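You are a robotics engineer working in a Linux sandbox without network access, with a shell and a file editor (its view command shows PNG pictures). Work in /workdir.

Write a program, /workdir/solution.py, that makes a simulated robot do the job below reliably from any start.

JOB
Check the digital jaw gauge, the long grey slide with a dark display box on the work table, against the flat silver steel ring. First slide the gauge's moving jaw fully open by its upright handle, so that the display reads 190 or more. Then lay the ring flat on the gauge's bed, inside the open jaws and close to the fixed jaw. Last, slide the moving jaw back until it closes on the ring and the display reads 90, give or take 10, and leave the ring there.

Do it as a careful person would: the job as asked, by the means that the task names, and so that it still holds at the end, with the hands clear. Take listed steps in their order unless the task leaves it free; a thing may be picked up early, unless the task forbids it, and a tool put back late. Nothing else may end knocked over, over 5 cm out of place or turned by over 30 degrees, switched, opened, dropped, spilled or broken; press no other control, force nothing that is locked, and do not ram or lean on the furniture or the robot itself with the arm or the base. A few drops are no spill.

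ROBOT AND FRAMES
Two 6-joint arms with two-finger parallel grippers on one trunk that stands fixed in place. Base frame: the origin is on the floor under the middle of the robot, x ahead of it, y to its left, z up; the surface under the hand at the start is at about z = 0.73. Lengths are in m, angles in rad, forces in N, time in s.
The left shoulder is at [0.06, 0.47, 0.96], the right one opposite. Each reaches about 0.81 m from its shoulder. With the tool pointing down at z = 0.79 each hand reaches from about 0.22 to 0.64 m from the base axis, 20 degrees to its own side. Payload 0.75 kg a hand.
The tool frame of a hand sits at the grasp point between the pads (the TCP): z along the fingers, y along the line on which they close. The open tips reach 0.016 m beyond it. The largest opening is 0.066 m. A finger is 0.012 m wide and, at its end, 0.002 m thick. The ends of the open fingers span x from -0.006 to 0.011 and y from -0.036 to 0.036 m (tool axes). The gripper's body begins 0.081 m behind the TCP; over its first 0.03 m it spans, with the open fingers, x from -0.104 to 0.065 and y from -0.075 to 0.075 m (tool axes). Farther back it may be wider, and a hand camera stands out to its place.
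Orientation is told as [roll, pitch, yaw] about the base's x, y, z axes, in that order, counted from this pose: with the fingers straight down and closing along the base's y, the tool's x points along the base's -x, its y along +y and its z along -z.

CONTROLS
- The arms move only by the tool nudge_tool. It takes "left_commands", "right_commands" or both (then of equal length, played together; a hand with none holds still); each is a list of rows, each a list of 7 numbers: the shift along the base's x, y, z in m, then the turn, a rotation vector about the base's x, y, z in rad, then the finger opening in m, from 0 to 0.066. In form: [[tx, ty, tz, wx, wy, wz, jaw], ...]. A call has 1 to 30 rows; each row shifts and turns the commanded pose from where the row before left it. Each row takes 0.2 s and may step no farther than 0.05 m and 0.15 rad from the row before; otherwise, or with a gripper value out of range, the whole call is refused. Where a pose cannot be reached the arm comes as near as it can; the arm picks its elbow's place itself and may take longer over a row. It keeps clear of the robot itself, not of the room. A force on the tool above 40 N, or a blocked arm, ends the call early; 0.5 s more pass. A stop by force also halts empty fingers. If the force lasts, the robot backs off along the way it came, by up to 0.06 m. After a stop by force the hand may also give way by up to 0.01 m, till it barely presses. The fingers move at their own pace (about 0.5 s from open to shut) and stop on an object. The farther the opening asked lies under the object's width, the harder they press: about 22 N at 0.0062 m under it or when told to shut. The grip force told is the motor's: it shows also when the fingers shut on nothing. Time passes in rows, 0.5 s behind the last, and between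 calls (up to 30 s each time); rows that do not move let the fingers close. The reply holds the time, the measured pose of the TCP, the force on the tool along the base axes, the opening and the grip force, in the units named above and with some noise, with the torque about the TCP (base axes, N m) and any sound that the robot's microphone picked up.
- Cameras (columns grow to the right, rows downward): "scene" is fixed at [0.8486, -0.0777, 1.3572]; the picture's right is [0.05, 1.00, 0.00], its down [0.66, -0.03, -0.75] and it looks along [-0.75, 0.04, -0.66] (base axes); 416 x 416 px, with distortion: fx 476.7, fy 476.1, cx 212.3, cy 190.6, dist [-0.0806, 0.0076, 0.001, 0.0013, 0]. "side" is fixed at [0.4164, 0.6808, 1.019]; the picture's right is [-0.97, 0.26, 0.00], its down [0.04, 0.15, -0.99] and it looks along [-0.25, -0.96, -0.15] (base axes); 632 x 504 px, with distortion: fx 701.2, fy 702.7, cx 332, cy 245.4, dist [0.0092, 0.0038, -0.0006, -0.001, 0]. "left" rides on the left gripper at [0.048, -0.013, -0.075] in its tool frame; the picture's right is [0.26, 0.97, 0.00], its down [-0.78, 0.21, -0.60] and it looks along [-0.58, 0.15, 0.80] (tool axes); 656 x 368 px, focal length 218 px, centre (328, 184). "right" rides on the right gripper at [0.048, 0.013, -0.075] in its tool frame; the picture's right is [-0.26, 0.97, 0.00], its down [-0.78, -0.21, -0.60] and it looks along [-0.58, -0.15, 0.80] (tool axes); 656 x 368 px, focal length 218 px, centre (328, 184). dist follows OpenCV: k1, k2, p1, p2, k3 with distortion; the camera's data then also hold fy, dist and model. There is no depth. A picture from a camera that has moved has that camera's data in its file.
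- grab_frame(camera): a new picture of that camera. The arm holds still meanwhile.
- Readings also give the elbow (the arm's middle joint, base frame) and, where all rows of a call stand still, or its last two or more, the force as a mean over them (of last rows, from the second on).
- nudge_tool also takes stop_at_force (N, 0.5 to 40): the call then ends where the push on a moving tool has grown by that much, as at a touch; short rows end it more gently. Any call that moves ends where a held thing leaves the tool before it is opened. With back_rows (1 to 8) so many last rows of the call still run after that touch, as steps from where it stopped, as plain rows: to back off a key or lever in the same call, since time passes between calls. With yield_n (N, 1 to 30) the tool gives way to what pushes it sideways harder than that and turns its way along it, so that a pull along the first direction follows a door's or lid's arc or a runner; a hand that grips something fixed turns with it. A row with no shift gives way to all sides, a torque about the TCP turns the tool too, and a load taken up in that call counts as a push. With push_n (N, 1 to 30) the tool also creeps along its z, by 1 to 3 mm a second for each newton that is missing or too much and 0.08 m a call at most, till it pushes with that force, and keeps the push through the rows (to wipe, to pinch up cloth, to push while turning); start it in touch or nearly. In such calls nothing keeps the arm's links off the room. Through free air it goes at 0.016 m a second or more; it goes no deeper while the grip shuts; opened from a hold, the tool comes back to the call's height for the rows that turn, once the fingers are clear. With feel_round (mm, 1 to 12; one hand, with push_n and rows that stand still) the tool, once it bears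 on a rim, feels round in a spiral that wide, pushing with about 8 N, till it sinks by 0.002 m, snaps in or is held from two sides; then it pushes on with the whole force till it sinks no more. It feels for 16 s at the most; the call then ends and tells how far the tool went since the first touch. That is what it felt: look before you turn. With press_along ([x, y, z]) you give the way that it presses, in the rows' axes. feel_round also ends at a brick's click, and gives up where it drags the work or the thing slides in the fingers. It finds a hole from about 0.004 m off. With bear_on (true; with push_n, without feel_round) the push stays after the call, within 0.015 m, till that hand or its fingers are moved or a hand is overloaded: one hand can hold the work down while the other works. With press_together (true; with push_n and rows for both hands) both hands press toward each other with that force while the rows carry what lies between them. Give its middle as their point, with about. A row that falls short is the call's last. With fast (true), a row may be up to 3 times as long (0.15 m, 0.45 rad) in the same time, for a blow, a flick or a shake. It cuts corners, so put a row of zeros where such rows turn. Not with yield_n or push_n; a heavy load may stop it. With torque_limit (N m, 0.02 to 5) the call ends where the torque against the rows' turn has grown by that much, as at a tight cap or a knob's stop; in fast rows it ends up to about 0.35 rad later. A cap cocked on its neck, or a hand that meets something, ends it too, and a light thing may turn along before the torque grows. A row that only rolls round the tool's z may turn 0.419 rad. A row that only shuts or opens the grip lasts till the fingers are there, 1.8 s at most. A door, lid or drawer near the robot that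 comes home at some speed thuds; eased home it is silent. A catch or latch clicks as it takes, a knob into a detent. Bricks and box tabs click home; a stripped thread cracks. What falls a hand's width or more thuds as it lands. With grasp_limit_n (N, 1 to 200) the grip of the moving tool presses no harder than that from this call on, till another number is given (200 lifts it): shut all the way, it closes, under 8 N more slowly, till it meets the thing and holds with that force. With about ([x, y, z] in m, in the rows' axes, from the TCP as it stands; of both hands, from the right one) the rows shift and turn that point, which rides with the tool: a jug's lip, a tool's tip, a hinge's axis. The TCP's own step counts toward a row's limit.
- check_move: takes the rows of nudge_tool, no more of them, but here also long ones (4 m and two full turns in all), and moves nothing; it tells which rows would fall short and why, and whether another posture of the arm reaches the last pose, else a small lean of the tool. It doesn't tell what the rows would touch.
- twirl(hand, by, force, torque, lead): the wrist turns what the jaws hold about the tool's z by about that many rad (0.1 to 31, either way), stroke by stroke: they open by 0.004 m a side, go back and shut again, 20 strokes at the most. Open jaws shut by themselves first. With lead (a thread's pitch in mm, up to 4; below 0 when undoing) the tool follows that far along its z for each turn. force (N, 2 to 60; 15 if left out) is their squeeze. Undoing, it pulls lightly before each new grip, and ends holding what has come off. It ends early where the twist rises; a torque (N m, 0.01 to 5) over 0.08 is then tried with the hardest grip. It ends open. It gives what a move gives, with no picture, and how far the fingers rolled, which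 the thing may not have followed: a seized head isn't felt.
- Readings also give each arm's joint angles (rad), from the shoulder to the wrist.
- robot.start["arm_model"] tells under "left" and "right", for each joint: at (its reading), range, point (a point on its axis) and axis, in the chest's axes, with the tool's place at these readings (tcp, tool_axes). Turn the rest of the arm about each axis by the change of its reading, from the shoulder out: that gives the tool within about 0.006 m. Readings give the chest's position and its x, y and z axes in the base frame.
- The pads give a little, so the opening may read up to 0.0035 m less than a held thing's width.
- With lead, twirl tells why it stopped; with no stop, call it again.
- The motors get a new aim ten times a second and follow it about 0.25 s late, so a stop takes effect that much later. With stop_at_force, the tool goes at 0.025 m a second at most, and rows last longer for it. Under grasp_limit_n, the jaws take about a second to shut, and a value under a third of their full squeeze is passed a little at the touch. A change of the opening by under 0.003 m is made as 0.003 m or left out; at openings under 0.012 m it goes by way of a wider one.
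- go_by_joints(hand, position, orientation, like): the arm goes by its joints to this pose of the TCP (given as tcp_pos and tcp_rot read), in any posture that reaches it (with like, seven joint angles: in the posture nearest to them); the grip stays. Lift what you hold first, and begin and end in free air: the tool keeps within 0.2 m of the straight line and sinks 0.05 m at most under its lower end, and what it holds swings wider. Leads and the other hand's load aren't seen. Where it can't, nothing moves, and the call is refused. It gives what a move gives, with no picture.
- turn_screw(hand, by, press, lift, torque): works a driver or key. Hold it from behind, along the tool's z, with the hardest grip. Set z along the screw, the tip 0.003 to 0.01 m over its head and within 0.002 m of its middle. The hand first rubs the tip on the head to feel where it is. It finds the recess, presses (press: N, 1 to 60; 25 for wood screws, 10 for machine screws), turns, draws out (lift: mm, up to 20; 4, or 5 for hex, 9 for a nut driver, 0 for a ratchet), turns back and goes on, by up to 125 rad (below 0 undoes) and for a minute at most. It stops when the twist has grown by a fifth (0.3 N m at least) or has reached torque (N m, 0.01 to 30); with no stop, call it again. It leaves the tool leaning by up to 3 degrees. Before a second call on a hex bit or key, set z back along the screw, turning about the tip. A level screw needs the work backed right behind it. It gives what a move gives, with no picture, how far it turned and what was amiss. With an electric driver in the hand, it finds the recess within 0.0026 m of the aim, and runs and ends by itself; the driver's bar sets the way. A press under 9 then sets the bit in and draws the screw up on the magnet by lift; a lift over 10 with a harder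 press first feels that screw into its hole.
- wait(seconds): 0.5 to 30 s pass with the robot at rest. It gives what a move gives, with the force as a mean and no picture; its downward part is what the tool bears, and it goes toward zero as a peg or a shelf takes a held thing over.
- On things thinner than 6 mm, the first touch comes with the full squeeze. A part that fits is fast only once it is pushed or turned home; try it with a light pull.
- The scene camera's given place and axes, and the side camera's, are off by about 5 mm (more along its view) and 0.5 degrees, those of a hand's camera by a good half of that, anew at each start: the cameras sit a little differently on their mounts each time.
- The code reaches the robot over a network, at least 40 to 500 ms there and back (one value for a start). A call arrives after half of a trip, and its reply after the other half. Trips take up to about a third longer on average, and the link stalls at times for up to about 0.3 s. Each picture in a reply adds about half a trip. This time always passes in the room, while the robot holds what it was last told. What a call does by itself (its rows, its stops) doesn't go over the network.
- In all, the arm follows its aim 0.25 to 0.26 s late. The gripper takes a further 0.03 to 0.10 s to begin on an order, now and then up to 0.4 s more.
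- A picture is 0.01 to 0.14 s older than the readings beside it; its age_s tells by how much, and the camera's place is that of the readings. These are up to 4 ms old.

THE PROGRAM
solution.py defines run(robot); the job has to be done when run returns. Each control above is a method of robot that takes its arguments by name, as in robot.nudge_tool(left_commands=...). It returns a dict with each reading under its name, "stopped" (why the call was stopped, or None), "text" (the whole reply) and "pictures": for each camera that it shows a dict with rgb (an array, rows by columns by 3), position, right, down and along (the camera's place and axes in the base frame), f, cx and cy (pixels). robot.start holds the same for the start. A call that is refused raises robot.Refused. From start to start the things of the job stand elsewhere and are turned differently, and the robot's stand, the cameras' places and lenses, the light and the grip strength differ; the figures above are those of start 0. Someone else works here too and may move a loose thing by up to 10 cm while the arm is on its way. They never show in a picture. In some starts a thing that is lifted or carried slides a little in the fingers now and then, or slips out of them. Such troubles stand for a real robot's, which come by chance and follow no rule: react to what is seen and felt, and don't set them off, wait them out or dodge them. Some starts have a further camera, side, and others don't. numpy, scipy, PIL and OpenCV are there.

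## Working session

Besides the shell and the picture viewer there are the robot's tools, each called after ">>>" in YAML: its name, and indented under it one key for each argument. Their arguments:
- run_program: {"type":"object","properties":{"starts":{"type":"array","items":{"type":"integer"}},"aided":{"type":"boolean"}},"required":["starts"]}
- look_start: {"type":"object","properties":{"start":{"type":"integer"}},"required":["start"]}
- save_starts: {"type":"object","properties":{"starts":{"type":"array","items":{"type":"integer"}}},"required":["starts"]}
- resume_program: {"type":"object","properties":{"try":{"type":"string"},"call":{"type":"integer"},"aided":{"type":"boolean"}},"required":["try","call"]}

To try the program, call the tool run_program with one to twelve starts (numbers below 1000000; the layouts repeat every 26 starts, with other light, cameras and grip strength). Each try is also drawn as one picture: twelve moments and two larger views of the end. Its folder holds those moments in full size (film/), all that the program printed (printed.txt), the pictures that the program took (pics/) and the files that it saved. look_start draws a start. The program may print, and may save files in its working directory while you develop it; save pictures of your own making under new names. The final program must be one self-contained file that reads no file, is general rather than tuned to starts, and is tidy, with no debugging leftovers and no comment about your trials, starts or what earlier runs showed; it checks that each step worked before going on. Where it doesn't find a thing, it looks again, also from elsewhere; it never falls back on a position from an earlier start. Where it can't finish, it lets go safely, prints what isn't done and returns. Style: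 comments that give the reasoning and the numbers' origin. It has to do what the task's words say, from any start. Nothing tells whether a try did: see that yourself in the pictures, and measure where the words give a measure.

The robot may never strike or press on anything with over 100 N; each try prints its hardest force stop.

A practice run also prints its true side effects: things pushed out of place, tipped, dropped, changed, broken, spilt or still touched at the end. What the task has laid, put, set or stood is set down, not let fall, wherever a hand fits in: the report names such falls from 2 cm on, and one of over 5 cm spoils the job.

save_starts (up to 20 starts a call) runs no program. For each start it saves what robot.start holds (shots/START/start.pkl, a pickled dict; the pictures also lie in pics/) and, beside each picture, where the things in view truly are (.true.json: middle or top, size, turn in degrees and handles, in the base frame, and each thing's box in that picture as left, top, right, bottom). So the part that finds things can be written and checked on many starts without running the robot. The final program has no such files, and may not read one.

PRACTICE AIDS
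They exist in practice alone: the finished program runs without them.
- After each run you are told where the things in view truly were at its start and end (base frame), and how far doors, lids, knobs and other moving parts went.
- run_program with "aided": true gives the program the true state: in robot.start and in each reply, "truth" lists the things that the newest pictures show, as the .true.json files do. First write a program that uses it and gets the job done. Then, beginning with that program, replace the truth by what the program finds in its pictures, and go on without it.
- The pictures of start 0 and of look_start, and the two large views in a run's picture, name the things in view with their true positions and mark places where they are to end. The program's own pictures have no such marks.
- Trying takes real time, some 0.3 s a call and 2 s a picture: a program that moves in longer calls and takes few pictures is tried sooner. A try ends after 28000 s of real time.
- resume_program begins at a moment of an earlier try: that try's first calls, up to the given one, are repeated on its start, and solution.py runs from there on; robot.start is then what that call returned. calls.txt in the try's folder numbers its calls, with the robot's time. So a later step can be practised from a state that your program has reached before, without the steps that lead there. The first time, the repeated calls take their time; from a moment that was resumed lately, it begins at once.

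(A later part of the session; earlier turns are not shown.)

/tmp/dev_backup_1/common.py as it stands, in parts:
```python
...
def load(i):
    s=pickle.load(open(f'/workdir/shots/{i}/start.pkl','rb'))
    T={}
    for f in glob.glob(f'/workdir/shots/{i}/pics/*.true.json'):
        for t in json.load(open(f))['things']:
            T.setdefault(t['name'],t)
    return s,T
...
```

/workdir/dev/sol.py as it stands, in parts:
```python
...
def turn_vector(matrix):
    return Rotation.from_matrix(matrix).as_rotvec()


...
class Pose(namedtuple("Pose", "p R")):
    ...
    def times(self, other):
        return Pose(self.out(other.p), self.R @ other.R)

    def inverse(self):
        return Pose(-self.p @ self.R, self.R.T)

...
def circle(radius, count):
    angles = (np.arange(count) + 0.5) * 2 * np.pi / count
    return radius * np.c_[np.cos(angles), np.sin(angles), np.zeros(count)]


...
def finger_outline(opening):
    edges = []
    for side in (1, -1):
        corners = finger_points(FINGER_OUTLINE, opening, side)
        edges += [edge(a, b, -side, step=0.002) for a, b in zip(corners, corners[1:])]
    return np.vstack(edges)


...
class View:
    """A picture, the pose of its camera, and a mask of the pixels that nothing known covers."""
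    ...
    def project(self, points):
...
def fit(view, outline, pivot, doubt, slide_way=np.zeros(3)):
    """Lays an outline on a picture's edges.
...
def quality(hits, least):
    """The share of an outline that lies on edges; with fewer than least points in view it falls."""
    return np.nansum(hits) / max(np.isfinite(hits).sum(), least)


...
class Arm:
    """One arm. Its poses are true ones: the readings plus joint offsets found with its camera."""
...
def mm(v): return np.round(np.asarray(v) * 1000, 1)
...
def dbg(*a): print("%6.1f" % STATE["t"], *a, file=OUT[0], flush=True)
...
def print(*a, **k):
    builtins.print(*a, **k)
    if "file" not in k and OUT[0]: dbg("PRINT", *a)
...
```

```bash
cd /workdir && sed -e 's/  */ /g' runs/026_start118/dbg.txt | cut -c1-260 | awk '/survey ring/{n++} n>=2 && n<=2'
```

```text
 44.3 survey ring q 0.92 [175.9 217.4 -4.6] [ 0.2631 -0.1055 0.7474] tilt [7. 1.4] gap 200.2 TRUE ring [175. 217.6 -4. ] tilt 0 gap 200.0
 44.3 option 3.2 own 3.2 right -1 True [55. -2. 18.] lean 0 yaw -0 -> 20
 44.3 option 4.1 own 0.6 right -1 False [146.7 208.5 -4. ] lean -5 yaw -80 -> -80
 44.3 option 4.5 own 0.8 right -1 False [117.5 200.1 -4. ] lean 0 yaw -0 -> -0
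 44.3 option 4.9 own 0.8 right -1 False [ 88.3 191.7 -4. ] lean 0 yaw -0 -> -0
 44.3 option 5.3 own 0.8 right -1 False [ 59.2 183.4 -4. ] lean 0 yaw -0 -> -0
 44.3 option 5.8 own 0.9 right -1 False [ 30. 175. -4.] lean 0 yaw -0 -> -0
 44.3 option 3.2 own 3.2 right -1 True [55. -2. 18.] lean 0 yaw -0 -> 20
 44.3 option 5.5 own 0.5 right 1 False [197.2 189.6 -4. ] lean 5 yaw 90 -> 90
 44.3 option 5.9 own 0.6 right 1 False [218.6 162.3 -4. ] lean 0 yaw 90 -> 90
 44.3 option 8.2 own 1.5 right 1 False [240. 135. -4.] lean 0 yaw -0 -> -0
 56.9 #31 right [0.2634, -0.062, 0.9228] F [-8.8, -16.9, -3.3] w 0.0445 0.0
 56.9 follow right 15 way [ 1 1 -1 1 1 1] short [-3.8 -8. -4.9 1.1 6.2 -0.3] fric [ 1.5 16.4 12.7 3.5 5.5 2. ] droop [ 5. -12.4 -4.5 -2.9 0.5 3.6] err [ 1.5 -0.3 5.1 6.6 -2.2 -3.3] True
 56.9 #32 grab_frame {'camera': 'right'}
 56.9 register q 0.70 n 389 move [-5.5 -6.8 -7.6] [ 7.2 -17. -5. ] gap 200.2 TRUE ring [175. 217.6 -4. ] tilt 0 gap 200.0
 56.9 offsets [ 14.5 -11.6 -17.1 -71.3 12.7 -101.1] tcp in gauge [215.2 200.1 180.5]
 56.9 ring q 0.97 [176.3 217.1 -2.9] tilt [6.5 9.3] moved [-0.3 0.3 1.1] TRUE ring [175. 217.6 -4. ] tilt 0 gap 200.0
 59.6 #33 right [0.2598, -0.0715, 0.8253] F [3.0, 4.0, 5.9] w 0.0445 0.0
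 59.6 follow right 7 way [ 1 1 1 -1 -1 1] short [-1. -4.6 -0.8 3.9 -5.9 -3.4] fric [ 1.5 12.4 12.7 3.5 5.5 2. ] droop [ 1.3 -16.4 -9.4 -1.7 6.7 3.3] err [ 0.9 2. 2.3 11.7 -2.7 -0.2] True
 59.6 #34 grab_frame {'camera': 'right'}
 59.6 ring q 0.90 [177.1 215.2 -4.1] tilt [5.7 5.5] moved [ 1.3 1.6 -0.1] TRUE ring [175. 217.6 -4. ] tilt 0 gap 200.0
 59.6 stage 0.09 miss [-2.5 -4.1 -2.6] 6.0
 61.5 #35 right [0.2622, -0.0689, 0.7776] F [1.8, 4.1, 5.2] w 0.0445 0.0
 61.5 follow right 4 way [-1 1 1 1 -1 -1] short [-0.7 3.7 -3. -1.3 0.8 0.5] fric [ 1.5 12.4 12.3 1.5 6. 2. ] droop [ 0.2 -21.1 -9.8 0.2 1.3 -0.1] err [ 0.6 0. -1. -1.8 -0.1 -0.4] True
 61.5 #36 grab_frame {'camera': 'right'}
 61.5 ring q 0.85 [176.4 216.2 -3.5] tilt [-5.2 6.3] moved [0.5 0.7 0.5] TRUE ring [175. 217.6 -4. ] tilt 0 gap 200.0
 61.5 stage 0.04 miss [-0.6 -1. 0.6] 10.4
 63.8 #37 right [0.266, -0.0653, 0.7478] F [-7.0, -16.5, 12.1] w 0.0437 0.1
 63.8 follow right 6 way [ 1 1 -1 -1 -1 1] short [ 1.2 7.9 9.5 0.9 -4.8 3. ] fric [ 1.9 12.4 12.3 1.5 6. 2. ] droop [ -0.1 -17.3 -12.8 -1.1 2.1 0.5] err [ -2.7 -3.8 -5.6 -11.1 6.3 -2.6] True
 64.8 #38 right [0.2662, -0.065, 0.748] F [0.0, -0.7, 17.4] w 0.045 1.1
 64.8 follow right 1 way [ 1 1 1 -1 -1 1] short [ 1.3 12.1 1.7 -0. 8.2 3.9] fric [ 2.5 12.4 7.5 1.5 6. 3.5] droop [ 0.5 -9.5 -8. -0.2 -2.7 2. ] err [ -2.9 -4.1 -5.8 -19.5 10.8 -2.2] True
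 65.8 #39 right [0.2664, -0.0656, 0.748] F [-0.8, -4.6, 16.5] w 0.0434 0.0
 65.8 follow right 1 way [ 1 1 1 -1 1 1] short [ 0.7 10.9 4.3 5.3 2.3 -6.4] fric [ 2.5 12.4 8.4 1.5 6. 3.5] droop [ 1.8 2.7 -7.1 -0.2 5.5 5.8] err [ -3.1 -3.5 -5.8 -13.2 11.8 3.5] True
 66.8 #40 right [0.2663, -0.0655, 0.748] F [3.2, 1.1, 22.2] w 0.0437 0.0
 66.8 follow right 1 way [ 1 1 1 1 1 -1] short [ 0.8 10.9 4.4 3.9 2.3 5.7] fric [ 2.5 12.4 8.4 1.5 6. 3.5] droop [ 2.5 13.6 -2.8 5.1 7.8 -0.5] err [ -3. -3.6 -5.8 -14.4 10.9 -7.4] True
 66.8 #41 grab_frame {'camera': 'right'}
 66.8 ring q 0.87 [175.9 216.3 -3.2] tilt [-5.8 -0.9] moved [0.5 0.1 0.8] TRUE ring [175. 217.6 -4. ] tilt 0 gap 200.0
 66.8 stage 0.006 miss [2.5 3.4 5. ] 16.2
 68.5 #42 right [0.2663, -0.0657, 0.7479] F [3.2, 1.3, 26.1] w 0.0434 0.1
 68.5 follow right 2 way [ 1 1 1 -1 1 1] short [ 0.9 8. 6.2 2. -0.8 5.1] fric [ 2.5 12.4 8.4 3.5 6. 2. ] droop [ 3.3 24.4 1.7 7.1 10.1 3.7] err [ -2.5 -3.3 -4.9 -11.5 7.5 -5.6] True
 69.5 #43 right [0.2664, -0.0658, 0.7479] F [12.2, 16.2, 31.8] w 0.0434 0.0
 69.5 follow right 1 way [1 1 1 1 1 1] short [ 1.2 8.1 6. 2. -0.7 5.4] fric [ 2.5 12.4 8.4 2.5 6. 4.6] droop [ 4.2 32.4 7.9 8.1 9.3 6.2] err [ -2.6 -3.2 -4.9 -11.5 7.5 -5.6] True
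 70.6 #44 right [0.266, -0.0648, 0.7478] F [1.5, 4.0, 1.8] w 0.0442 0.1 stopped in row 2 (right hand): the force on the tool passed its limit at 43 N (the readings are from after the stop); the commanded pose is now the measured one
 70.6 PRINT Looking again, since stopped in row 2 (right hand): the force on the tool passed its limit at 43 N (the readings are from after the stop); the commanded pose is now the measured one
 71.4 #45 go_by_joints {'hand': 'left', 'position': [0.2919538847745841, 0.469585301317074, 1.0650904427910004], 'orientation': [-0.015661263364033624, -0.058997078248968604, -0.0019008279218935362], 'like': [-0.012290301790131242, -0.43881718777453216, 0.0, 1
 73.9 #46 right [0.2561, -0.0774, 0.768] F [1.1, 0.6, -7.9] w 0.0445 0.0
 73.9 follow right 8 way [ 0 -1 -1 0 1 0] short [ -2. -53.1 -9. -6.4 -15.1 -14.7] fric [ 2.5 12.4 8.4 3.5 6. 4.6] droop [ 5.3 40.5 13.9 9.1 8.6 11.6] err [ 9.3 13.2 25.5 66.5 -40.8 16. ] False
 75.9 #47 right [0.2554, -0.071, 0.8961] F [-3.2, -3.0, -8.5] w 0.0445 0.0
 75.9 follow right 6 way [-1 -1 -1 -1 1 1] short [ -3. -62.6 2.9 -5.4 -19.1 -13. ] fric [ 2.5 12.4 8.4 3.5 6. 4.6] droop [ 5.3 40.5 13.9 9.1 8.6 11.6] err [ 5. 4.3 26.7 68.5 -40.6 10.3] True
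 76.9 #48 right [0.2601, -0.0651, 0.9209] F [6.8, 13.0, -1.0] w 0.0445 0.0
 76.9 follow right 1 way [-1 -1 1 -1 -1 -1] short [-1.2 -6.9 4.6 -2.6 1.3 5.5] fric [ 2.5 12.4 8.4 3.5 6. 4.6] droop [ 5.3 40.5 13.9 9.1 8.6 11.6] err [ 0.3 -1.6 1.9 -0.9 -3. -5.8] True
 80.6 #49 right [0.3114, -0.4505, 1.0715] F [-0.4, 2.4, -10.2] w 0.0655 0.0
 80.6 follow right 14 way [-1 -1 -1 1 1 -1] short [ 34.7 -39.9 94. -98.7 -87.5 25.3] fric [ 2.5 12.4 8.4 3.5 6. 4.6] droop [ 5.3 40.5 13.9 9.1 8.6 11.6] err [ -6.6 -10.7 -20.4 -100.8 -27.2 1.2] True
 81.6 #50 right [0.305, -0.4622, 1.0503] F [12.6, -0.4, 7.2] w 0.0655 0.1
 81.6 follow right 1 way [ 1 -1 1 -1 -1 1] short [-2.9 2.3 -4.3 8.5 6.9 -3.9] fric [ 2.5 12.4 8.4 3.5 6. 4.6] droop [ 5.3 40.5 13.9 9.1 8.6 11.6] err [-0.2 1. 0.8 8.7 4.6 1.1] True
 82.5 #51 go_by_joints {'hand': 'right', 'position': [0.3018780729633291, -0.45917223206129837, 1.037119931425542], 'orientation': [0.0449294407950454, 0.08906115539088466, -0.13473217225136466], 'like': [-0.009459587829695248, -0.3561203522981806, 0.0, 1.9675
 82.5 #52 grab_frame {'camera': 'scene'}
 82.5 register q 0.73 n 620 move [ 0.3 -0.1 3. ] [-0.7 0.3 -2.1] gap None TRUE ring [175. 217.6 -4. ] tilt 0 gap 200.0
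 82.5 survey gap q 0.60 200.0
 82.5 register q 0.72 n 745 move [0.2 0.1 0.3] [-0.1 -0.3 0.6] gap 200.2 TRUE ring [175. 217.6 -4. ] tilt 0 gap 200.0
```

```bash
cd /workdir && grep -E "option .* True|PRINT|stopped" runs/026_start118/dbg.txt | sed -e 's/  */ /g' | cut -c1-150 | uniq; ls runs/026_start118/film; cat runs/026_start118/calls.txt | sed -n 36,50p | cut -c1-150
```

```text
 44.3 option 3.2 own 3.2 right -1 True [55. -2. 18.] lean 0 yaw -0 -> 20
 70.6 #44 right [0.266, -0.0648, 0.7478] F [1.5, 4.0, 1.8] w 0.0442 0.1 stopped in row 2 (right hand): the force on the tool passed its limit at 43 N 
 70.6 PRINT Looking again, since stopped in row 2 (right hand): the force on the tool passed its limit at 43 N (the readings are from after the stop);
 82.5 option 3.3 own 3.3 right 1 True [55. -2. 18.] lean -5 yaw 90 -> 90
 108.7 #66 right [0.2913, -0.0995, 0.7493] F [1.8, 4.0, 3.6] w 0.0437 0.0 stopped in row 2 (right hand): the force on the tool passed its limit at 40 
 108.7 PRINT Looking again, since stopped in row 2 (right hand): the force on the tool passed its limit at 40 N (the readings are from after the stop)
 118.0 option 3.9 own 3.9 right -1 True [55. -2. 18.] lean -5 yaw -80 -> -0
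 142.7 #84 right [0.2934, -0.1071, 0.7489] F [1.0, 3.8, 4.4] w 0.0437 0.1 stopped in row 2 (right hand): the force on the tool passed its limit at 44 
 142.7 PRINT Looking again, since stopped in row 2 (right hand): the force on the tool passed its limit at 44 N (the readings are from after the stop)
 153.3 option 4.3 own 4.3 right 1 True [55. -2. 18.] lean -15 yaw 130 -> 100
 184.7 #110 right [0.2809, -0.0747, 0.7526] F [2.5, 2.6, 3.0] w 0.0452 2.1 stopped in row 2 (right hand): the force on the tool passed its limit at 43
 184.7 PRINT Looking again, since stopped in row 2 (right hand): the force on the tool passed its limit at 43 N (the readings are from after the stop)
 196.8 option 5.2 own 5.2 right 1 True [55. -2. 18.] lean 0 yaw 60 -> 90
 222.4 #130 right [0.2869, -0.1175, 0.7485] F [2.6, 3.4, 2.7] w 0.0442 0.1 stopped in row 2 (right hand): the force on the tool passed its limit at 52
 222.4 PRINT Looking again, since stopped in row 2 (right hand): the force on the tool passed its limit at 52 N (the readings are from after the stop)
 232.8 option 5.2 own 5.2 right 1 True [55. -2. 18.] lean -15 yaw -180 -> 100
 270.3 #158 right [0.2506, -0.0666, 0.7541] F [3.2, 2.7, 2.9] w 0.0434 0.1 stopped in row 2 (right hand): the force on the tool passed its limit at 40
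 270.3 PRINT Looking again, since stopped in row 2 (right hand): the force on the tool passed its limit at 40 N (the readings are from after the stop)
 284.8 option 5.8 own 5.8 right -1 True [55. -2. 18.] lean 0 yaw -40 -> 10
 313.6 #180 right [0.2856, -0.0832, 0.7483] F [2.6, 3.1, 1.5] w 0.0442 0.0 stopped in row 2 (right hand): the force on the tool passed its limit at 44
 313.6 PRINT Looking again, since stopped in row 2 (right hand): the force on the tool passed its limit at 44 N (the readings are from after the stop)
 324.3 option 6.2 own 6.2 right 1 True [55. -2. 18.] lean 10 yaw 90 -> 170
 350.0 #198 right [0.2882, -0.0972, 0.7492] F [1.8, 3.9, 3.5] w 0.0442 0.1 stopped in row 2 (right hand): the force on the tool passed its limit at 40
 350.0 PRINT Looking again, since stopped in row 2 (right hand): the force on the tool passed its limit at 40 N (the readings are from after the stop)
 360.8 PRINT Not done: laying the ring on the bed, closing the jaw
00_0s.png
01_21s.png
02_44s.png
03_64s.png
04_83s.png
05_114s.png
06_146s.png
07_186s.png
08_220s.png
09_249s.png
10_300s.png
11_361s.png
36 61.6 s grab_frame
37 63.8 s nudge_tool
38 64.8 s nudge_tool
39 65.8 s nudge_tool
40 66.8 s nudge_tool
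41 66.9 s grab_frame
42 68.5 s nudge_tool
43 69.5 s nudge_tool
44 70.6 s nudge_tool
45 71.4 s go_by_joints
46 73.9 s nudge_tool
47 75.9 s nudge_tool
48 76.9 s nudge_tool
49 80.6 s nudge_tool
50 81.6 s nudge_tool
```

View /workdir/runs/026_start118/film.png

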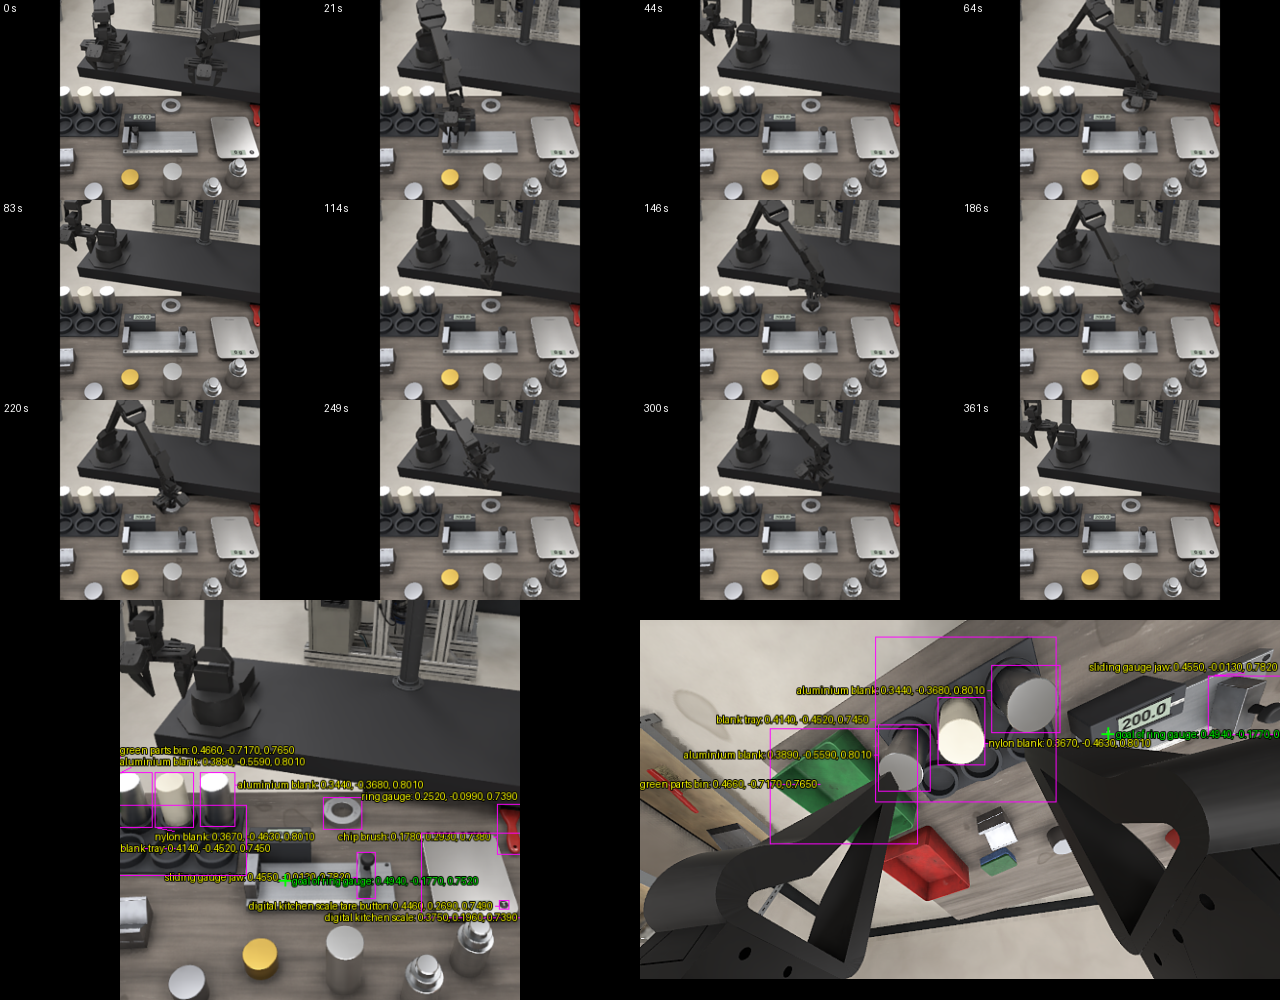

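```bash
cd /workdir && export OMP_NUM_THREADS=1 && cat > dev/t27.py <<'E'
import sys, pickle, glob; sys.path.insert(0,'/workdir/dev')
from sol import *
d=glob.glob(f'/workdir/runs/{sys.argv[1]}')[0]
L=pickle.load(open(d+'/log.pkl','rb'))
class R: start=L[0][2]
tiles=[]
for name in ('left','right'):
    arms=[]; arm=Arm(R,name,arms)
    pic=R.start['pictures'][name]
    found = fit(View(pic, arm.given_mount), finger_outline(arm.width), arm.given_mount.p, np.array([0.003, 0.003, 0.004, 0.007, 0.007, 0.007, 0]))
    print(name,'q %.2f'%quality(found.hits,40),'mount shift',mm(arm.mount.p-arm.given_mount.p),'turn',mm(turn_vector(arm.mount.R@arm.given_mount.R.T)), 'width',arm.width)
    def draw(pic,width):
        im=cv2.resize(pic['rgb'][...,::-1].copy(),None,fx=2,fy=2,interpolation=cv2.INTER_CUBIC)
        im=np.clip(255*(im/255.)**0.6,0,255).astype(np.uint8)
        for m,c in ((arm.given_mount,(0,0,255)),(arm.mount,(0,255,0))):
            for p in View(pic,m).project(finger_outline(width)[:,:3]): cv2.circle(im,tuple((2*p+0.5).round().astype(int)),1,c,-1)
        return im
    if name==sys.argv[2]:
        tiles.append(draw(pic,arm.width))
        k=int(sys.argv[3]); tiles.append(draw(L[k][2]['pictures'][name],L[k-1][2][name+'_width']))
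cv2.imwrite('/workdir/dev/a.png',np.vstack(tiles))
E
python3 dev/t27.py 026_start118 right 41
```

```text
left q 0.96 mount shift [ 3.9 -2.7 -8.8] turn [-2.5 -0.8  0.5] width 0.066
right q 0.69 mount shift [-3.   3.3  6.4] turn [-1.4 -0.2 -2.2] width 0.066
```

View /workdir/dev/a.png

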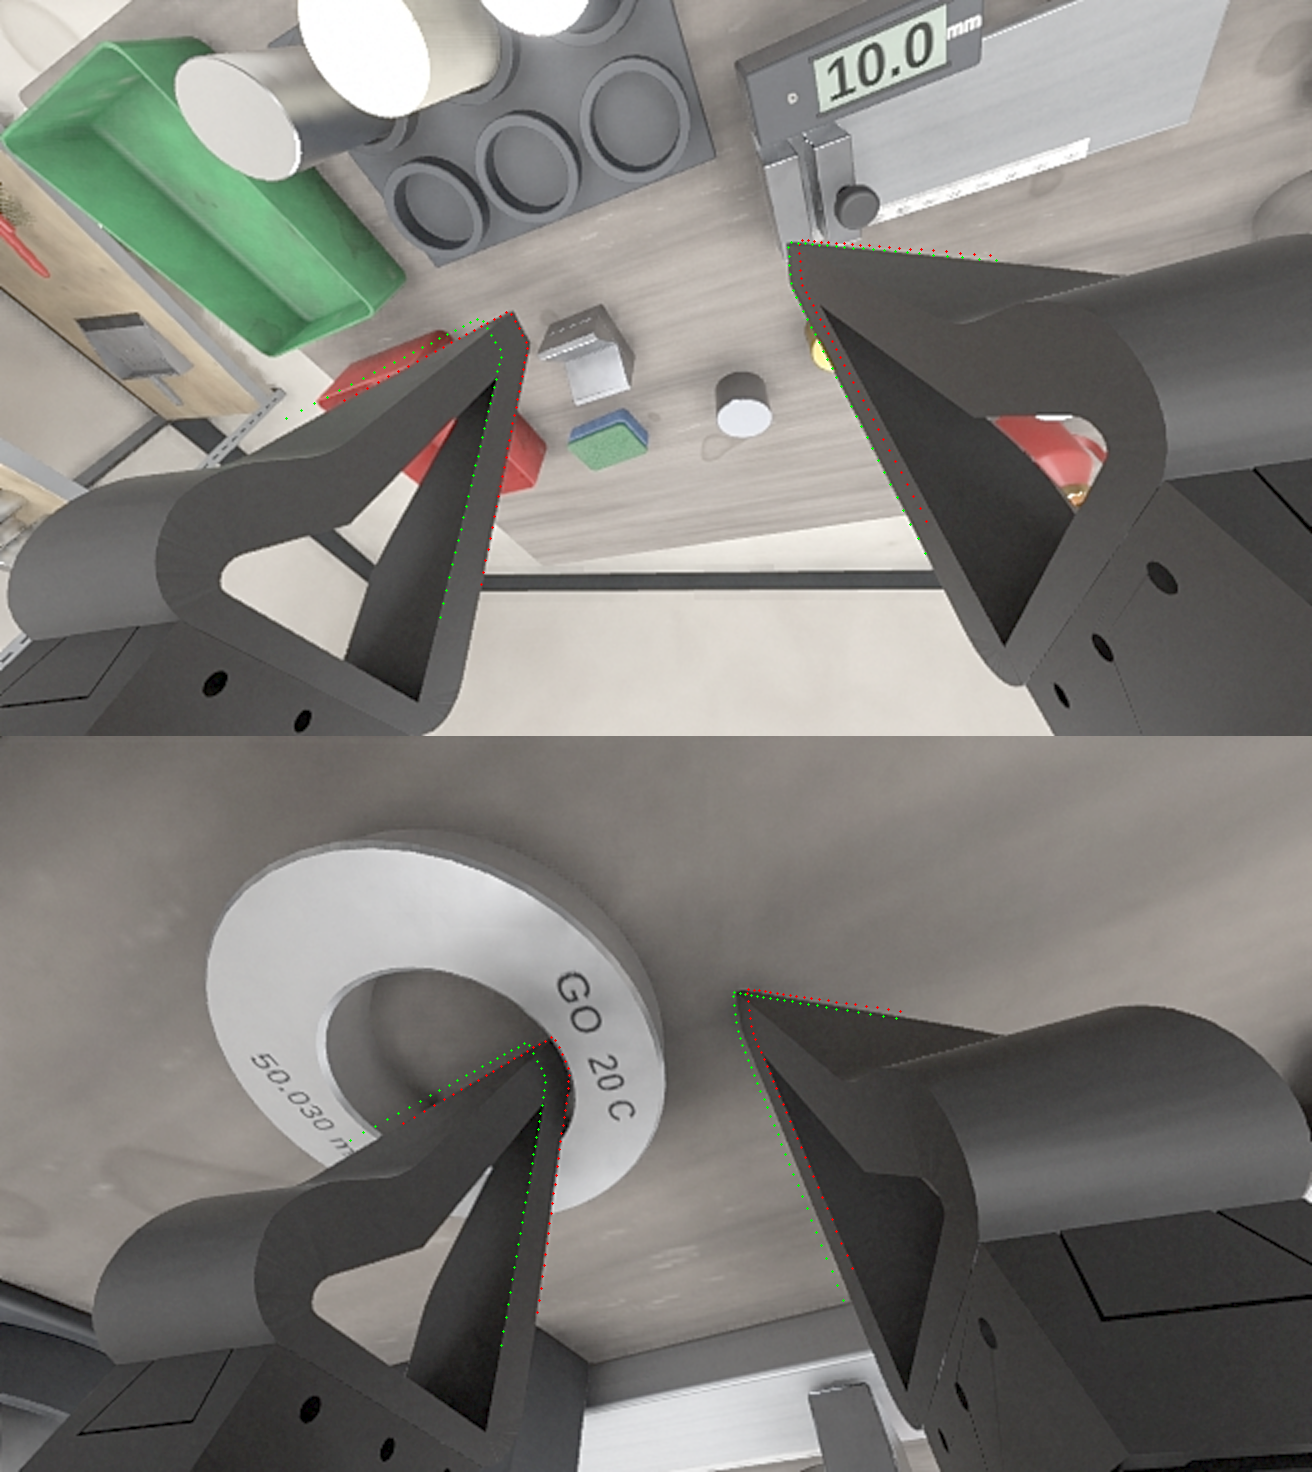

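```bash
cd /workdir && export OMP_NUM_THREADS=1 && ls shots | wc -l && ls shots | tr '\n' ' ' && cat > dev/t28.py <<'E'
import sys, pickle, glob; sys.path.insert(0,'/workdir/dev')
from sol import *
def starts():
    for f in sorted(glob.glob('/workdir/shots/*/start.pkl'), key=lambda f:int(f.split('/')[-2])):
        yield f.split('/')[-2], pickle.load(open(f,'rb'))
D=np.array([0.003, 0.003, 0.004, 0.007, 0.007, 0.007, 0])
rows=[]
for n,s in starts():
    class R: start=s
    for name in ('left','right'):
        arm=Arm(R,name,[]); pic=s['pictures'][name]; g=arm.given_mount
        out=[]
        for kind in (0,1):
            p=dict(pic)
            if kind: p['rgb']=np.repeat(pic['rgb'].max(2,keepdims=True),3,2)
            f=fit(View(p,g),finger_outline(arm.width),g.p,D)
            m=f.motion.inverse().times(g)
            out+= [quality(f.hits,40), *mm(m.p-g.p)]
        rows.append(out)
        if min(out[0],out[4])<0.85 or np.abs(np.subtract(out[1:4],out[5:8])).max()>1.5: print(n,name,np.round(out,2))
rows=np.array(rows); print(len(rows), rows.mean(0).round(2), rows.std(0).round(2), np.percentile(rows[:,[0,4]],[5,25,50],axis=0))
E
python3 dev/t28.py
```

```text
26
0 1 10 11 12 13 14 15 16 17 18 19 2 20 21 22 23 24 25 3 4 5 6 7 8 9 0 right [ 0.84 -0.2   0.1  -0.1   0.92 -0.3   0.2  -0.  ]
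1 right [ 0.73 -2.6  -1.9   2.9   0.81 -2.7  -1.8   3.  ]
2 right [ 0.65 -0.7   2.1  -3.7   0.67 -0.8   2.1  -3.7 ]
3 right [ 0.81  1.2  -1.1  -7.3   0.9   1.1  -1.   -7.1 ]
4 right [ 0.71 -0.9  -1.9   0.6   0.76 -1.   -1.9   0.6 ]
6 right [ 0.74 -1.    1.1  -0.3   0.81 -1.1   1.2  -0.2 ]
7 right [ 0.76 -0.8   0.3  -4.8   0.79 -1.    0.4  -4.6 ]
8 right [ 0.73  1.6   3.2  -0.6   0.84  1.4   3.3  -0.4 ]
9 right [ 0.68 -1.1   1.9  -1.1   0.69 -1.2   1.9  -1.1 ]
10 right [ 0.7   1.3  -1.3  -3.3   0.82  1.2  -1.3  -3.2 ]
11 right [ 0.74  0.9   2.2  -3.8   0.78  0.7   2.2  -3.7 ]
12 right [ 0.78  3.6   1.4  -4.9   0.83  3.6   1.4  -4.8 ]
13 right [ 0.72  1.3   1.1  -5.    0.8   1.2   1.2  -4.8 ]
14 right [ 0.81 -1.7  -2.    0.4   0.83 -1.7  -1.9   0.5 ]
15 right [ 0.73 -4.   -0.7   2.6   0.82 -4.1  -0.7   2.8 ]
16 right [ 0.73 -1.3  -1.8   1.4   0.79 -1.4  -1.7   1.5 ]
17 right [ 0.8   4.2   0.7  -1.2   0.86  4.1   0.8  -1.1 ]
18 right [ 0.75  3.7   1.4  -1.2   0.83  3.7   1.4  -1.2 ]
19 right [ 0.69  1.7  -1.2   0.5   0.77  1.5  -1.2   0.6 ]
20 right [ 0.69  3.1   0.2  -2.2   0.76  3.    0.3  -2.  ]
21 right [ 0.62 -1.3   1.8  -1.7   0.65 -1.5   1.8  -1.5 ]
22 right [ 0.79  1.4   0.7  -2.8   0.85  1.3   0.7  -2.7 ]
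24 right [ 0.77 -3.6   0.2   0.9   0.83 -3.7   0.3   1.  ]
25 right [ 0.72  0.9   1.1  -0.6   0.79  0.8   1.1  -0.6 ]
52 [ 0.84  0.56 -0.08 -1.23  0.88  0.49 -0.06 -1.16] [0.11 2.22 1.79 2.77 0.08 2.22 1.79 2.77] [[0.6858 0.727 ]
 [0.7372 0.8154]
 [0.8836 0.9145]]
```

```bash
cd /workdir && python3 - <<'E'
import glob,re,numpy as np
rows=[]
for f in glob.glob('runs/0[12]*/dbg.txt'):
    if '026_start118' in f: continue
    for l in open(f):
        m=re.search(r'droop \[(.*?)\]',l)
        if m and 'follow' in l:
            v=[float(x) for x in m.group(1).split()]
            if len(v)==6: rows.append(v)
r=np.array(rows)-[0,-20,3,0,-7,0]
print(len(r)); print(np.percentile(r,[0,0.1,1,5,50,95,99,99.9,100],axis=0).round(1))
E
```

```text
4264
[[-2.470e+01 -4.840e+01 -3.120e+01 -6.210e+01 -1.181e+02 -7.500e+01]
 [-1.640e+01 -2.790e+01 -3.030e+01 -4.960e+01 -1.082e+02 -6.370e+01]
 [-7.700e+00 -1.920e+01 -2.440e+01 -2.980e+01 -5.920e+01 -2.390e+01]
 [-3.800e+00 -1.280e+01 -1.830e+01 -1.120e+01 -1.240e+01 -8.900e+00]
 [ 2.000e-01 -1.000e-01 -6.400e+00 -1.100e+00  5.300e+00  3.000e-01]
 [ 4.400e+00  1.530e+01  9.000e+00  7.600e+00  1.410e+01  1.220e+01]
 [ 8.500e+00  3.620e+01  4.370e+01  1.990e+01  1.790e+01  2.770e+01]
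 [ 1.420e+01  6.580e+01  9.460e+01  5.830e+01  2.530e+01  5.230e+01]
 [ 1.780e+01  7.720e+01  1.105e+02  7.010e+01  2.530e+01  6.500e+01]]
```

```bash
cd /workdir && export OMP_NUM_THREADS=1 && ls runs/*/log.pkl | wc -l && cat > dev/t29.py <<'E'
import sys, pickle, glob; sys.path.insert(0,'/workdir/dev')
from sol import *
D=np.array([0.003, 0.003, 0.004, 0.007, 0.007, 0.007, 0])
seen=set()
for f in sorted(glob.glob('/workdir/runs/*/log.pkl'),reverse=True):
    n=f.split('start')[1].split('/')[0]
    if n in seen: continue
    seen.add(n)
    L=pickle.load(open(f,'rb')); s=L[0][2]
    class R: start=s
    for name in ('left','right'):
        arm=Arm(R,name,[]); pic=s['pictures'][name]; g=arm.given_mount
        w=0.066; pics=[]
        for c,kw,rep in L[1:]:
            if name+'_width' in rep: w=rep[name+'_width']
            if c=='grab_frame' and kw['camera']==name and w>0.065: pics.append(rep['pictures'][name]['rgb'])
        if not pics: continue
        acc=pic['rgb'].max(2,keepdims=True); out=[]
        for k in range(min(3,len(pics)+1)):
            if k: acc=np.maximum(acc,pics[k-1].max(2,keepdims=True))
            p=dict(pic); p['rgb']=np.repeat(acc,3,2)
            ff=fit(View(p,g),finger_outline(0.066),g.p,D)
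            m=ff.motion.inverse().times(g)
            out.append('%.2f %s'%(quality(ff.hits,40), mm(m.p-g.p)))
        print(n,name,'old',mm(arm.mount.p-g.p),' | '.join(out),flush=True)
E
python3 dev/t29.py | sed -e 's/  */ /g'
```

```text
69
123 left old [ 2.4 -3.5 0.7] 0.97 [ 2.5 -3.5 0.6] | 0.96 [ 2.5 -3.6 0.6] | 0.96 [ 2.5 -3.6 0.6]
123 right old [-3.7 -1.6 4.1] 0.72 [-3.7 -1.6 3.9] | 0.95 [-3.7 -1.5 4.3] | 0.97 [-3.7 -1.4 4.3]
118 right old [-3. 3.3 6.4] 0.94 [ 1.8 1.9 -4.4] | 0.96 [ 1.8 1.9 -4.5] | 0.96 [ 1.8 1.9 -4.5]
117 right old [-0.5 0.6 -5.1] 0.81 [-0.7 0.7 -4.9] | 0.97 [-0.6 0.6 -4.8] | 0.97 [-0.6 0.6 -4.8]
8 left old [ 2.6 -3.2 -2.4] 0.94 [ 2.6 -3.2 -2.3] | 0.96 [ 2.6 -3.2 -2.3] | 0.96 [ 2.6 -3.2 -2.3]
8 right old [ 1.6 3.2 -0.6] 0.84 [ 1.4 3.3 -0.4] | 0.95 [ 1.4 3.3 -0.4] | 0.96 [ 1.4 3.3 -0.4]
3 right old [ 1.2 -1.1 -7.3] 0.90 [ 1.1 -1. -7.1] | 0.96 [ 1.2 -1. -7. ] | 0.97 [ 1.2 -1. -7. ]
14 left old [1. 1.1 0.4] 0.96 [1. 1.1 0.3] | 0.97 [1.1 1.1 0.3] | 0.97 [1.1 1.1 0.3]
14 right old [-1.7 -2. 0.4] 0.84 [-1.7 -1.9 0.3] | 0.96 [-1.7 -1.8 0.4] | 0.97 [-1.7 -1.8 0.4]
11 right old [ 0.9 2.2 -3.8] 0.78 [ 0.7 2.2 -3.7] | 0.95 [ 0.8 2.3 -3.5] | 0.96 [ 0.8 2.3 -3.4]
71 left old [ 0.7 0.7 -7.4] 0.93 [ 0.7 0.7 -7.3] | 0.97 [ 0.7 0.7 -7.3] | 0.97 [ 0.7 0.7 -7.3]
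71 right old [-2.8 1.5 0.8] 0.67 [-3. 1.6 0.9] | 0.94 [-3. 1.7 1. ] | 0.96 [-3. 1.8 1.1]
70 right old [-2.5 -0. 0.6] 0.80 [-2.6 -0. 0.8] | 0.96 [-2.6 0.1 0.8] | 0.96 [-2.6 0.1 0.8]
69 left old [0.1 1.4 2.6] 0.94 [0.2 1.4 2.5] | 0.96 [0.2 1.4 2.6] | 0.97 [0.2 1.4 2.7]
69 right old [ 0.4 -0.7 -2. ] 0.96 [ 0.4 -0.7 -2. ] | 0.97 [ 0.3 -0.6 -1.9] | 0.97 [ 0.3 -0.7 -1.9]
68 left old [-3.4 0.6 2.1] 0.91 [-3.5 0.6 2.1] | 0.97 [-3.4 0.6 2. ] | 0.97 [-3.4 0.6 2. ]
68 right old [ 2.9 -0.5 -0.3] 0.85 [ 2.8 -0.5 -0.3] | 0.95 [ 2.8 -0.3 -0. ] | 0.96 [ 2.8 -0.2 0.1]
67 right old [ 1.5 1.4 -7.2] 0.84 [ 1.4 1.4 -6.9] | 0.96 [ 1.4 1.4 -6.8] | 0.96 [ 1.4 1.4 -6.7]
66 right old [-0.3 -1.5 7. ] 0.90 [-0.3 -1.5 7.2] | 0.96 [-0.3 -1.4 7.3] | 0.97 [-0.3 -1.4 7.3]
65 right old [ 2.3 0.6 -6.2] 0.77 [ 2.2 0.7 -6.1] | 0.94 [ 2.2 0.7 -6.1] | 0.97 [ 2.2 0.7 -6.1]
64 left old [ 3.5 1.4 -0.8] 0.95 [ 3.5 1.3 -0.9] | 0.96 [ 3.5 1.3 -0.7] | 0.96 [ 3.5 1.3 -0.7]
64 right old [-0.1 1.4 0.1] 0.79 [-0.1 1.4 0.1] | 0.91 [-0.1 1.6 0.1] | 0.96 [-0.1 1.6 0.2]
63 right old [-5. 0.6 3.2] 0.78 [-5.1 0.7 3.3] | 0.94 [-5.2 0.8 3.5] | 0.96 [-5.2 0.8 3.5]
62 left old [-2.5 -0.1 2.4] 0.93 [-2.4 -0.1 2.3] | 0.97 [-2.4 -0.2 2.4] | 0.97 [-2.4 -0.2 2.4]
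62 right old [ 2.9 -2. -4.1] 0.82 [ 2.8 -2. -4.1] | 0.93 [ 2.9 -1.9 -3.9] | 0.96 [ 2.9 -1.9 -3.9]
61 right old [0.1 3.9 0.2] 0.64 [-0.1 4. 0.4] | 0.96 [-0.1 4.3 0.7] | 0.97 [-0.1 4.3 0.7]
60 left old [-0.6 2.1 -2.9] 0.94 [-0.6 2.1 -2.9] | 0.96 [-0.6 2.1 -2.8] | 0.96 [-0.6 2.2 -2.8]
60 right old [-2.4 2.6 1. ] 0.95 [-2.4 2.5 1.1] | 0.97 [-2.4 2.5 1.1] | 0.97 [-2.4 2.5 1.1]
7 right old [-0.8 0.3 -4.8] 0.79 [-1. 0.4 -4.6] | 0.96 [-0.9 0.4 -4.5] | 0.96 [-0.9 0.4 -4.5]
4 left old [ 0.4 2. -2.1] 0.95 [ 0.4 2. -2.2] | 0.97 [ 0.4 2. -2.2] | 0.97 [ 0.4 2. -2.1]
4 right old [-0.9 -1.9 0.6] 0.76 [-1. -1.9 0.5] | 0.96 [-1. -1.5 0.8] | 0.96 [-1. -1.6 0.9]
2 right old [-0.7 2.1 -3.7] 0.67 [-0.8 2.1 -3.7] | 0.95 [-0.8 2.1 -3.5] | 0.96 [-0.8 2.2 -3.4]
13 right old [ 1.3 1.1 -5. ] 0.80 [ 1.2 1.2 -4.8] | 0.96 [ 1.1 1.2 -4.7] | 0.97 [ 1.2 1.2 -4.7]
1 left old [-0.1 1.1 3.6] 0.95 [-0. 1.1 3.4] | 0.97 [-0. 1.2 3.5] | 0.97 [-0.1 1.2 3.5]
1 right old [-2.6 -1.9 2.9] 0.81 [-2.6 -1.8 2.9] | 0.95 [-2.6 -1.8 3. ] | 0.97 [-2.6 -1.8 3. ]
57 left old [-1.6 2.6 1.5] 0.91 [-1.5 2.6 1.4] | 0.97 [-1.5 2.7 1.4] | 0.97 [-1.5 2.7 1.4]
51 right old [ 0.1 1.2 -4.3] 0.80 [ 0.1 1.2 -4.3] | 0.96 [ 0. 1.3 -4.3] | 0.95 [ 0. 1.3 -4.2]
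50 left old [ 0.9 1.3 -4.5] 0.97 [ 0.9 1.3 -4.4] | 0.96 [ 0.9 1.3 -4.3] | 0.96 [ 0.8 1.4 -4.2]
50 right old [ 1.8 1. -0.1] 0.93 [ 1.7 1. -0.1] | 0.96 [1.7 1.1 0.1] | 0.97 [1.7 1.1 0.1]
49 left old [ 3.3 1. -3. ] 0.94 [ 3.3 1. -3. ] | 0.95 [ 3.3 1. -2.9] | 0.95 [ 3.3 1.1 -2.8]
49 right old [-3.2 0.5 5. ] 0.88 [-3.3 0.6 5.2] | 0.96 [-3.3 0.6 5.2] | 0.97 [-3.3 0.6 5.2]
48 left old [ 6.3 0.7 -4.8] 0.95 [ 6.3 0.7 -4.8] | 0.96 [ 6.3 0.7 -4.8] | 0.96 [ 6.3 0.7 -4.7]
48 right old [-2. -1.3 2.8] 0.85 [-2.1 -1.3 2.9] | 0.97 [-2.1 -1.2 3.1] | 0.97 [-2.1 -1.2 3.1]
47 right old [-0.7 -0.9 0.2] 0.73 [-0.7 -1. 0.1] | 0.92 [-0.7 -0.8 0.4] | 0.97 [-0.7 -0.8 0.4]
46 left old [ 0.1 -1. 1.6] 0.96 [ 0.1 -1. 1.6] | 0.97 [-0. -1.1 1.7] | 0.97 [-0. -1.1 1.7]
46 right old [ 2.1 2.6 -3.6] 0.78 [ 1.9 2.7 -3.3] | 0.95 [ 2. 2.8 -3.2] | 0.97 [ 2. 2.8 -3.2]
45 left old [-4.2 3.2 0.2] 0.88 [-4.3 3.2 0.4] | 0.97 [-4.3 3.2 0.3] | 0.96 [-4.3 3.2 0.4]
45 right old [-1.3 -3.3 3. ] 0.77 [-1.5 -3.3 3.2] | 0.94 [-1.4 -3.2 3.3] | 0.96 [-1.4 -3.2 3.4]
36 left old [-0.6 2. -2.1] 0.97 [-0.6 2. -2.2] | 0.97 [-0.6 2. -2.1] | 0.97 [-0.6 2. -2.1]
36 right old [-1.8 -1.6 1.4] 0.83 [-1.8 -1.5 1.4] | 0.95 [-1.8 -1.5 1.4] | 0.98 [-1.9 -1.5 1.5]
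34 left old [ 0.5 0.9 -1.3] 0.95 [ 0.4 0.9 -1.1] | 0.96 [ 0.4 0.9 -1.1] | 0.96 [ 0.5 1. -1. ]
34 right old [-3.5 -0.3 1.6] 0.84 [-3.7 -0.3 1.7] | 0.97 [-3.7 -0.3 1.9] | 0.98 [-3.7 -0.3 1.9]
44 right old [-2.4 -0.5 -1. ] 0.77 [-2.5 -0.4 -1. ] | 0.95 [-2.5 -0.4 -0.8] | 0.97 [-2.5 -0.4 -0.8]
43 left old [ 4.7 0.5 -2.7] 0.90 [ 4.6 0.5 -2.4] | 0.97 [ 4.7 0.5 -2.3] | 0.96 [ 4.7 0.6 -2.4]
43 right old [ 3.5 -0.1 -2.8] 0.96 [ 3.4 -0.1 -2.6] | 0.96 [ 3.4 -0.1 -2.5] | 0.96 [ 3.4 -0. -2.4]
42 left old [ 1.8 -0. 2.7] 0.96 [ 1.7 -0. 3. ] | 0.96 [ 1.7 -0.1 3. ] | 0.96 [ 1.7 -0.1 3. ]
42 right old [-1.2 1.9 -2.6] 0.79 [-1.5 2. -2.2] | 0.96 [-1.4 2.1 -2.2] | 0.97 [-1.5 2.1 -2.2]
41 right old [-1.8 -0.8 -0.4] 0.76 [-1.8 -0.8 -0.4] | 0.96 [-1.8 -0.6 -0.4] | 0.96 [-1.8 -0.7 -0.4]
40 right old [-0.7 2.8 -3.4] 0.83 [-0.9 2.9 -3.3] | 0.95 [-1. 3. -3.2] | 0.95 [-1. 3. -3.2]
39 right old [ 0.6 0.8 -3.7] 0.85 [ 0.4 0.8 -3.4] | 0.96 [ 0.4 0.9 -3.4] | 0.96 [ 0.4 0.9 -3.4]
38 left old [ 2.5 -3. -1.8] 0.95 [ 2.5 -3. -1.8] | 0.96 [ 2.5 -3.1 -1.7] | 0.96 [ 2.5 -3.1 -1.7]
38 right old [0.8 4.1 1.6] 0.77 [0.7 4.2 1.7] | 0.93 [0.7 4.3 1.7] | 0.97 [0.7 4.3 1.8]
37 right old [ 3.5 1. -0.3] 0.75 [ 3.3 1. -0.1] | 0.95 [ 3.4 1.1 -0.1] | 0.96 [ 3.4 1.1 -0. ]
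35 right old [ 2.1 -1.4 0.6] 0.67 [ 2. -1.4 0.7] | 0.97 [ 2. -1.3 0.6] | 0.97 [ 2. -1.3 0.6]
33 right old [ 0.3 -0.2 -2.3] 0.70 [ 0.3 -0.2 -2.3] | 0.97 [ 0.3 -0.1 -2.3] | 0.97 [ 0.3 -0.1 -2.3]
32 left old [-0.7 0.4 0.1] 0.95 [-0.7 0.3 0.1] | 0.96 [-0.8 0.3 0.1] | 0.96 [-0.8 0.3 0.1]
32 right old [-3.1 0.7 3.1] 0.77 [-3.2 0.9 3.1] | 0.95 [-3.2 0.9 3.1] | 0.97 [-3.2 0.9 3.1]
30 right old [-0.1 -2.9 -1.1] 0.73 [-0.2 -2.8 -1.1] | 0.96 [-0.2 -2.9 -1.1] | 0.97 [-0.2 -2.9 -1. ]
29 right old [-1.4 -0.6 -1. ] 0.89 [-1.5 -0.5 -0.9] | 0.95 [-1.4 -0.5 -0.9] | 0.96 [-1.4 -0.5 -0.8]
28 right old [-1.9 2.7 -5.1] 0.78 [-2. 2.8 -5.2] | 0.96 [-2. 2.9 -5.1] | 0.97 [-2. 2.9 -5. ]
5 left old [-0.3 2.3 1.6] 0.94 [-0.3 2.3 1.6] | 0.96 [-0.3 2.4 1.6] | 0.96 [-0.3 2.4 1.6]
20 left old [ 6. -4. -7.3] 0.91 [ 5.9 -4. -7.3] | 0.96 [ 5.9 -4.1 -7. ] | 0.96 [ 5.9 -4.1 -7. ]
20 right old [ 3.1 0.2 -2.2] 0.76 [ 3. 0.3 -2. ] | 0.95 [ 3. 0.4 -2. ] | 0.96 [ 3. 0.4 -1.9]
19 left old [-0.3 0.2 -2.3] 0.89 [-0.3 0.1 -2.4] | 0.97 [-0.3 0.1 -2.4] | 0.97 [-0.3 0.1 -2.4]
19 right old [ 1.7 -1.2 0.5] 0.77 [ 1.6 -1.1 0.4] | 0.95 [ 1.6 -1. 0.6] | 0.96 [ 1.6 -1. 0.6]
17 left old [-0.6 -3.6 -0.7] 0.96 [-0.6 -3.6 -0.7] | 0.97 [-0.5 -3.6 -0.6] | 0.97 [-0.6 -3.6 -0.6]
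17 right old [ 4.2 0.7 -1.2] 0.86 [ 4.1 0.8 -1.1] | 0.96 [ 4.2 0.8 -1. ] | 0.97 [ 4.1 0.7 -1. ]
0 left old [ 0.4 -0.2 -1.8] 0.95 [ 0.4 -0.2 -1.8] | 0.95 [ 0.4 -0.2 -1.8] | 0.95 [ 0.4 -0.2 -1.7]
0 right old [-0.2 0.1 -0.1] 0.92 [-0.3 0.2 -0. ] | 0.97 [-0.2 0.3 0.1] | 0.97 [-0.2 0.3 0.1]
26 left old [ 0.9 -1. -5.1] 0.96 [ 0.9 -1.1 -5.2] | 0.96 [ 1. -1.1 -5.4] | 0.96 [ 1. -1.1 -5.4]
26 right old [ 3.2 1.4 -2.6] 0.84 [ 3.2 1.4 -2.7] | 0.97 [ 3.3 1.5 -2.6]
12 right old [ 3.6 1.4 -4.9] 0.83 [ 3.6 1.4 -4.8] | 0.95 [ 3.6 1.5 -4.7] | 0.97 [ 3.5 1.5 -4.8]
```

```bash
cd /workdir && python3 - <<'E'
import glob,re,numpy as np
D=np.array([0,-20,3,0,-7,0])
for f in sorted(glob.glob('runs/0[12]*/dbg.txt')):
    if f<'runs/016': continue
    ctx='';best=None
    for l in open(f):
        if re.search(r'stroke|carry \[|drag|stage|leg ask|survey ring|set down',l): ctx=l[:60].strip()
        m=re.search(r'droop \[(.*?)\]',l)
        if m and 'follow' in l:
            v=np.array([float(x) for x in m.group(1).split()])
            if len(v)==6 and (best is None or np.abs(v-D).max()>np.abs(best[0]).max()): best=(v-D,ctx)
    if best and np.abs(best[0]).max()>24: print(f.split('/')[1],best[0].round(),re.sub(' +',' ',best[1]))
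E
```

```text
017_start28 [ -0.   1. -27.  -5.  11.   2.] 141.8 stage 0.045 miss [-2.1 -1.5 -1.3] 8.1
017_start29 [ -0.  -3. -25.  -2.  14.  -5.] 30.3 leg ask 13.4 moved 11.5 gap 200.6 trail -0.4 TRUE ri
017_start32 [-2. 26.  1. -1.  2. -2.] 152.2 stroke left yaw 0 lean 15 to 0.090 [0.5 0.5 0.5 0.5 0
017_start33 [ -0.   7. -30.   1.  13.  -3.] 65.8 stage 0.04 miss [-0.8 1.3 4.8] 16.5
017_start34 [ 1. 24.  4. -4. -1. -1.] 74.5 survey ring q 0.97 [148.3 157.5 -4. ] [0.268 0.0261
017_start35 [ 14.  36.   9. -51. -44.  41.] 136.1 stage 0.006 miss [-0.5 -1.6 -0.5] 14.0
017_start45 [ 1. 25.  2. -2. -1. 14.] 324.8 stage 0.045 miss [-1. -0.7 -0.3] 17.8
018_start36 [-15.  -6.  31.  70. -30. -75.] 278.8 carry [ 60.4 169.7 -3.7] M 1.09
018_start37 [  5.   9. -11. -18.   1.  24.] 93.8 stage 0.04 miss [ 0.6 -2.6 0.6] 4.2
018_start38 [ -7.  25.   5.  -4.  -6. -10.] 198.8 stroke left yaw -10 lean 35 to 0.090 [1.7 1.6 1.5 1.4
018_start41 [  2. -26.  23.  -5. -16.   1.] 98.3 drag [ 3. -2.2]
018_start42 [ -1.   3. -11.  22.   8. -25.] 210.4 stage 0.045 miss [ 0.6 -0.8 2.3] 5.3
018_start43 [  0. -20.  37.  -3. -33.  -8.] 135.3 drag [ 3.6 -5.3]
018_start44 [   1.  -48.  110.  -10. -118.    5.] 146.5 drag [3.8 1.4]
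018_start45 [  3.   4.  -3. -20. -11.  26.] 176.0 stage 0.04 miss [-0.2 -0.8 0.4] 4.2
020_start34 [ -0.  -4. -20.  -0.  25.  -2.] 132.4 drag [ 2.4 -2.4]
020_start48 [ -4.   2. -31.   0.  21.  -1.] 298.3 drag [1. 0.8]
020_start51 [  1. -30.  24.   9. -17.  -4.] 211.3 drag [4.1 0.7]
021_start2 [  1.  -7. -30.  -3.  23.   5.] 233.0 stage 0.09 miss [-0.4 -1.5 -3.6] 10.9
021_start4 [  1.  -8. -24.   0.  18.   6.] 33.9 leg ask 26.8 moved 16.2 gap 200.0 trail 7.7 TRUE rin
022_start67 [ -0.   5. -26.  -2.  12.   3.] 174.8 stage 0.045 miss [ 0.9 -0.3 -0.4] 2.9
022_start71 [  6.  -6. -29.  -7.  17.  11.] 163.9 drag [-2.8 5.9]
023_start11 [ -3.  10. -26.   4.   5.  -8.] 165.9 stage 0.09 miss [-0.6 -0.5 -1.7] 10.2
023_start3 [ -3.  -1. -26.  -6.  24.  -2.] 142.7 drag [3.1 5.2]
026_start118 [ 5. 60. 11.  9. 16. 12.] 66.8 stage 0.006 miss [2.5 3.4 5. ] 16.2
```

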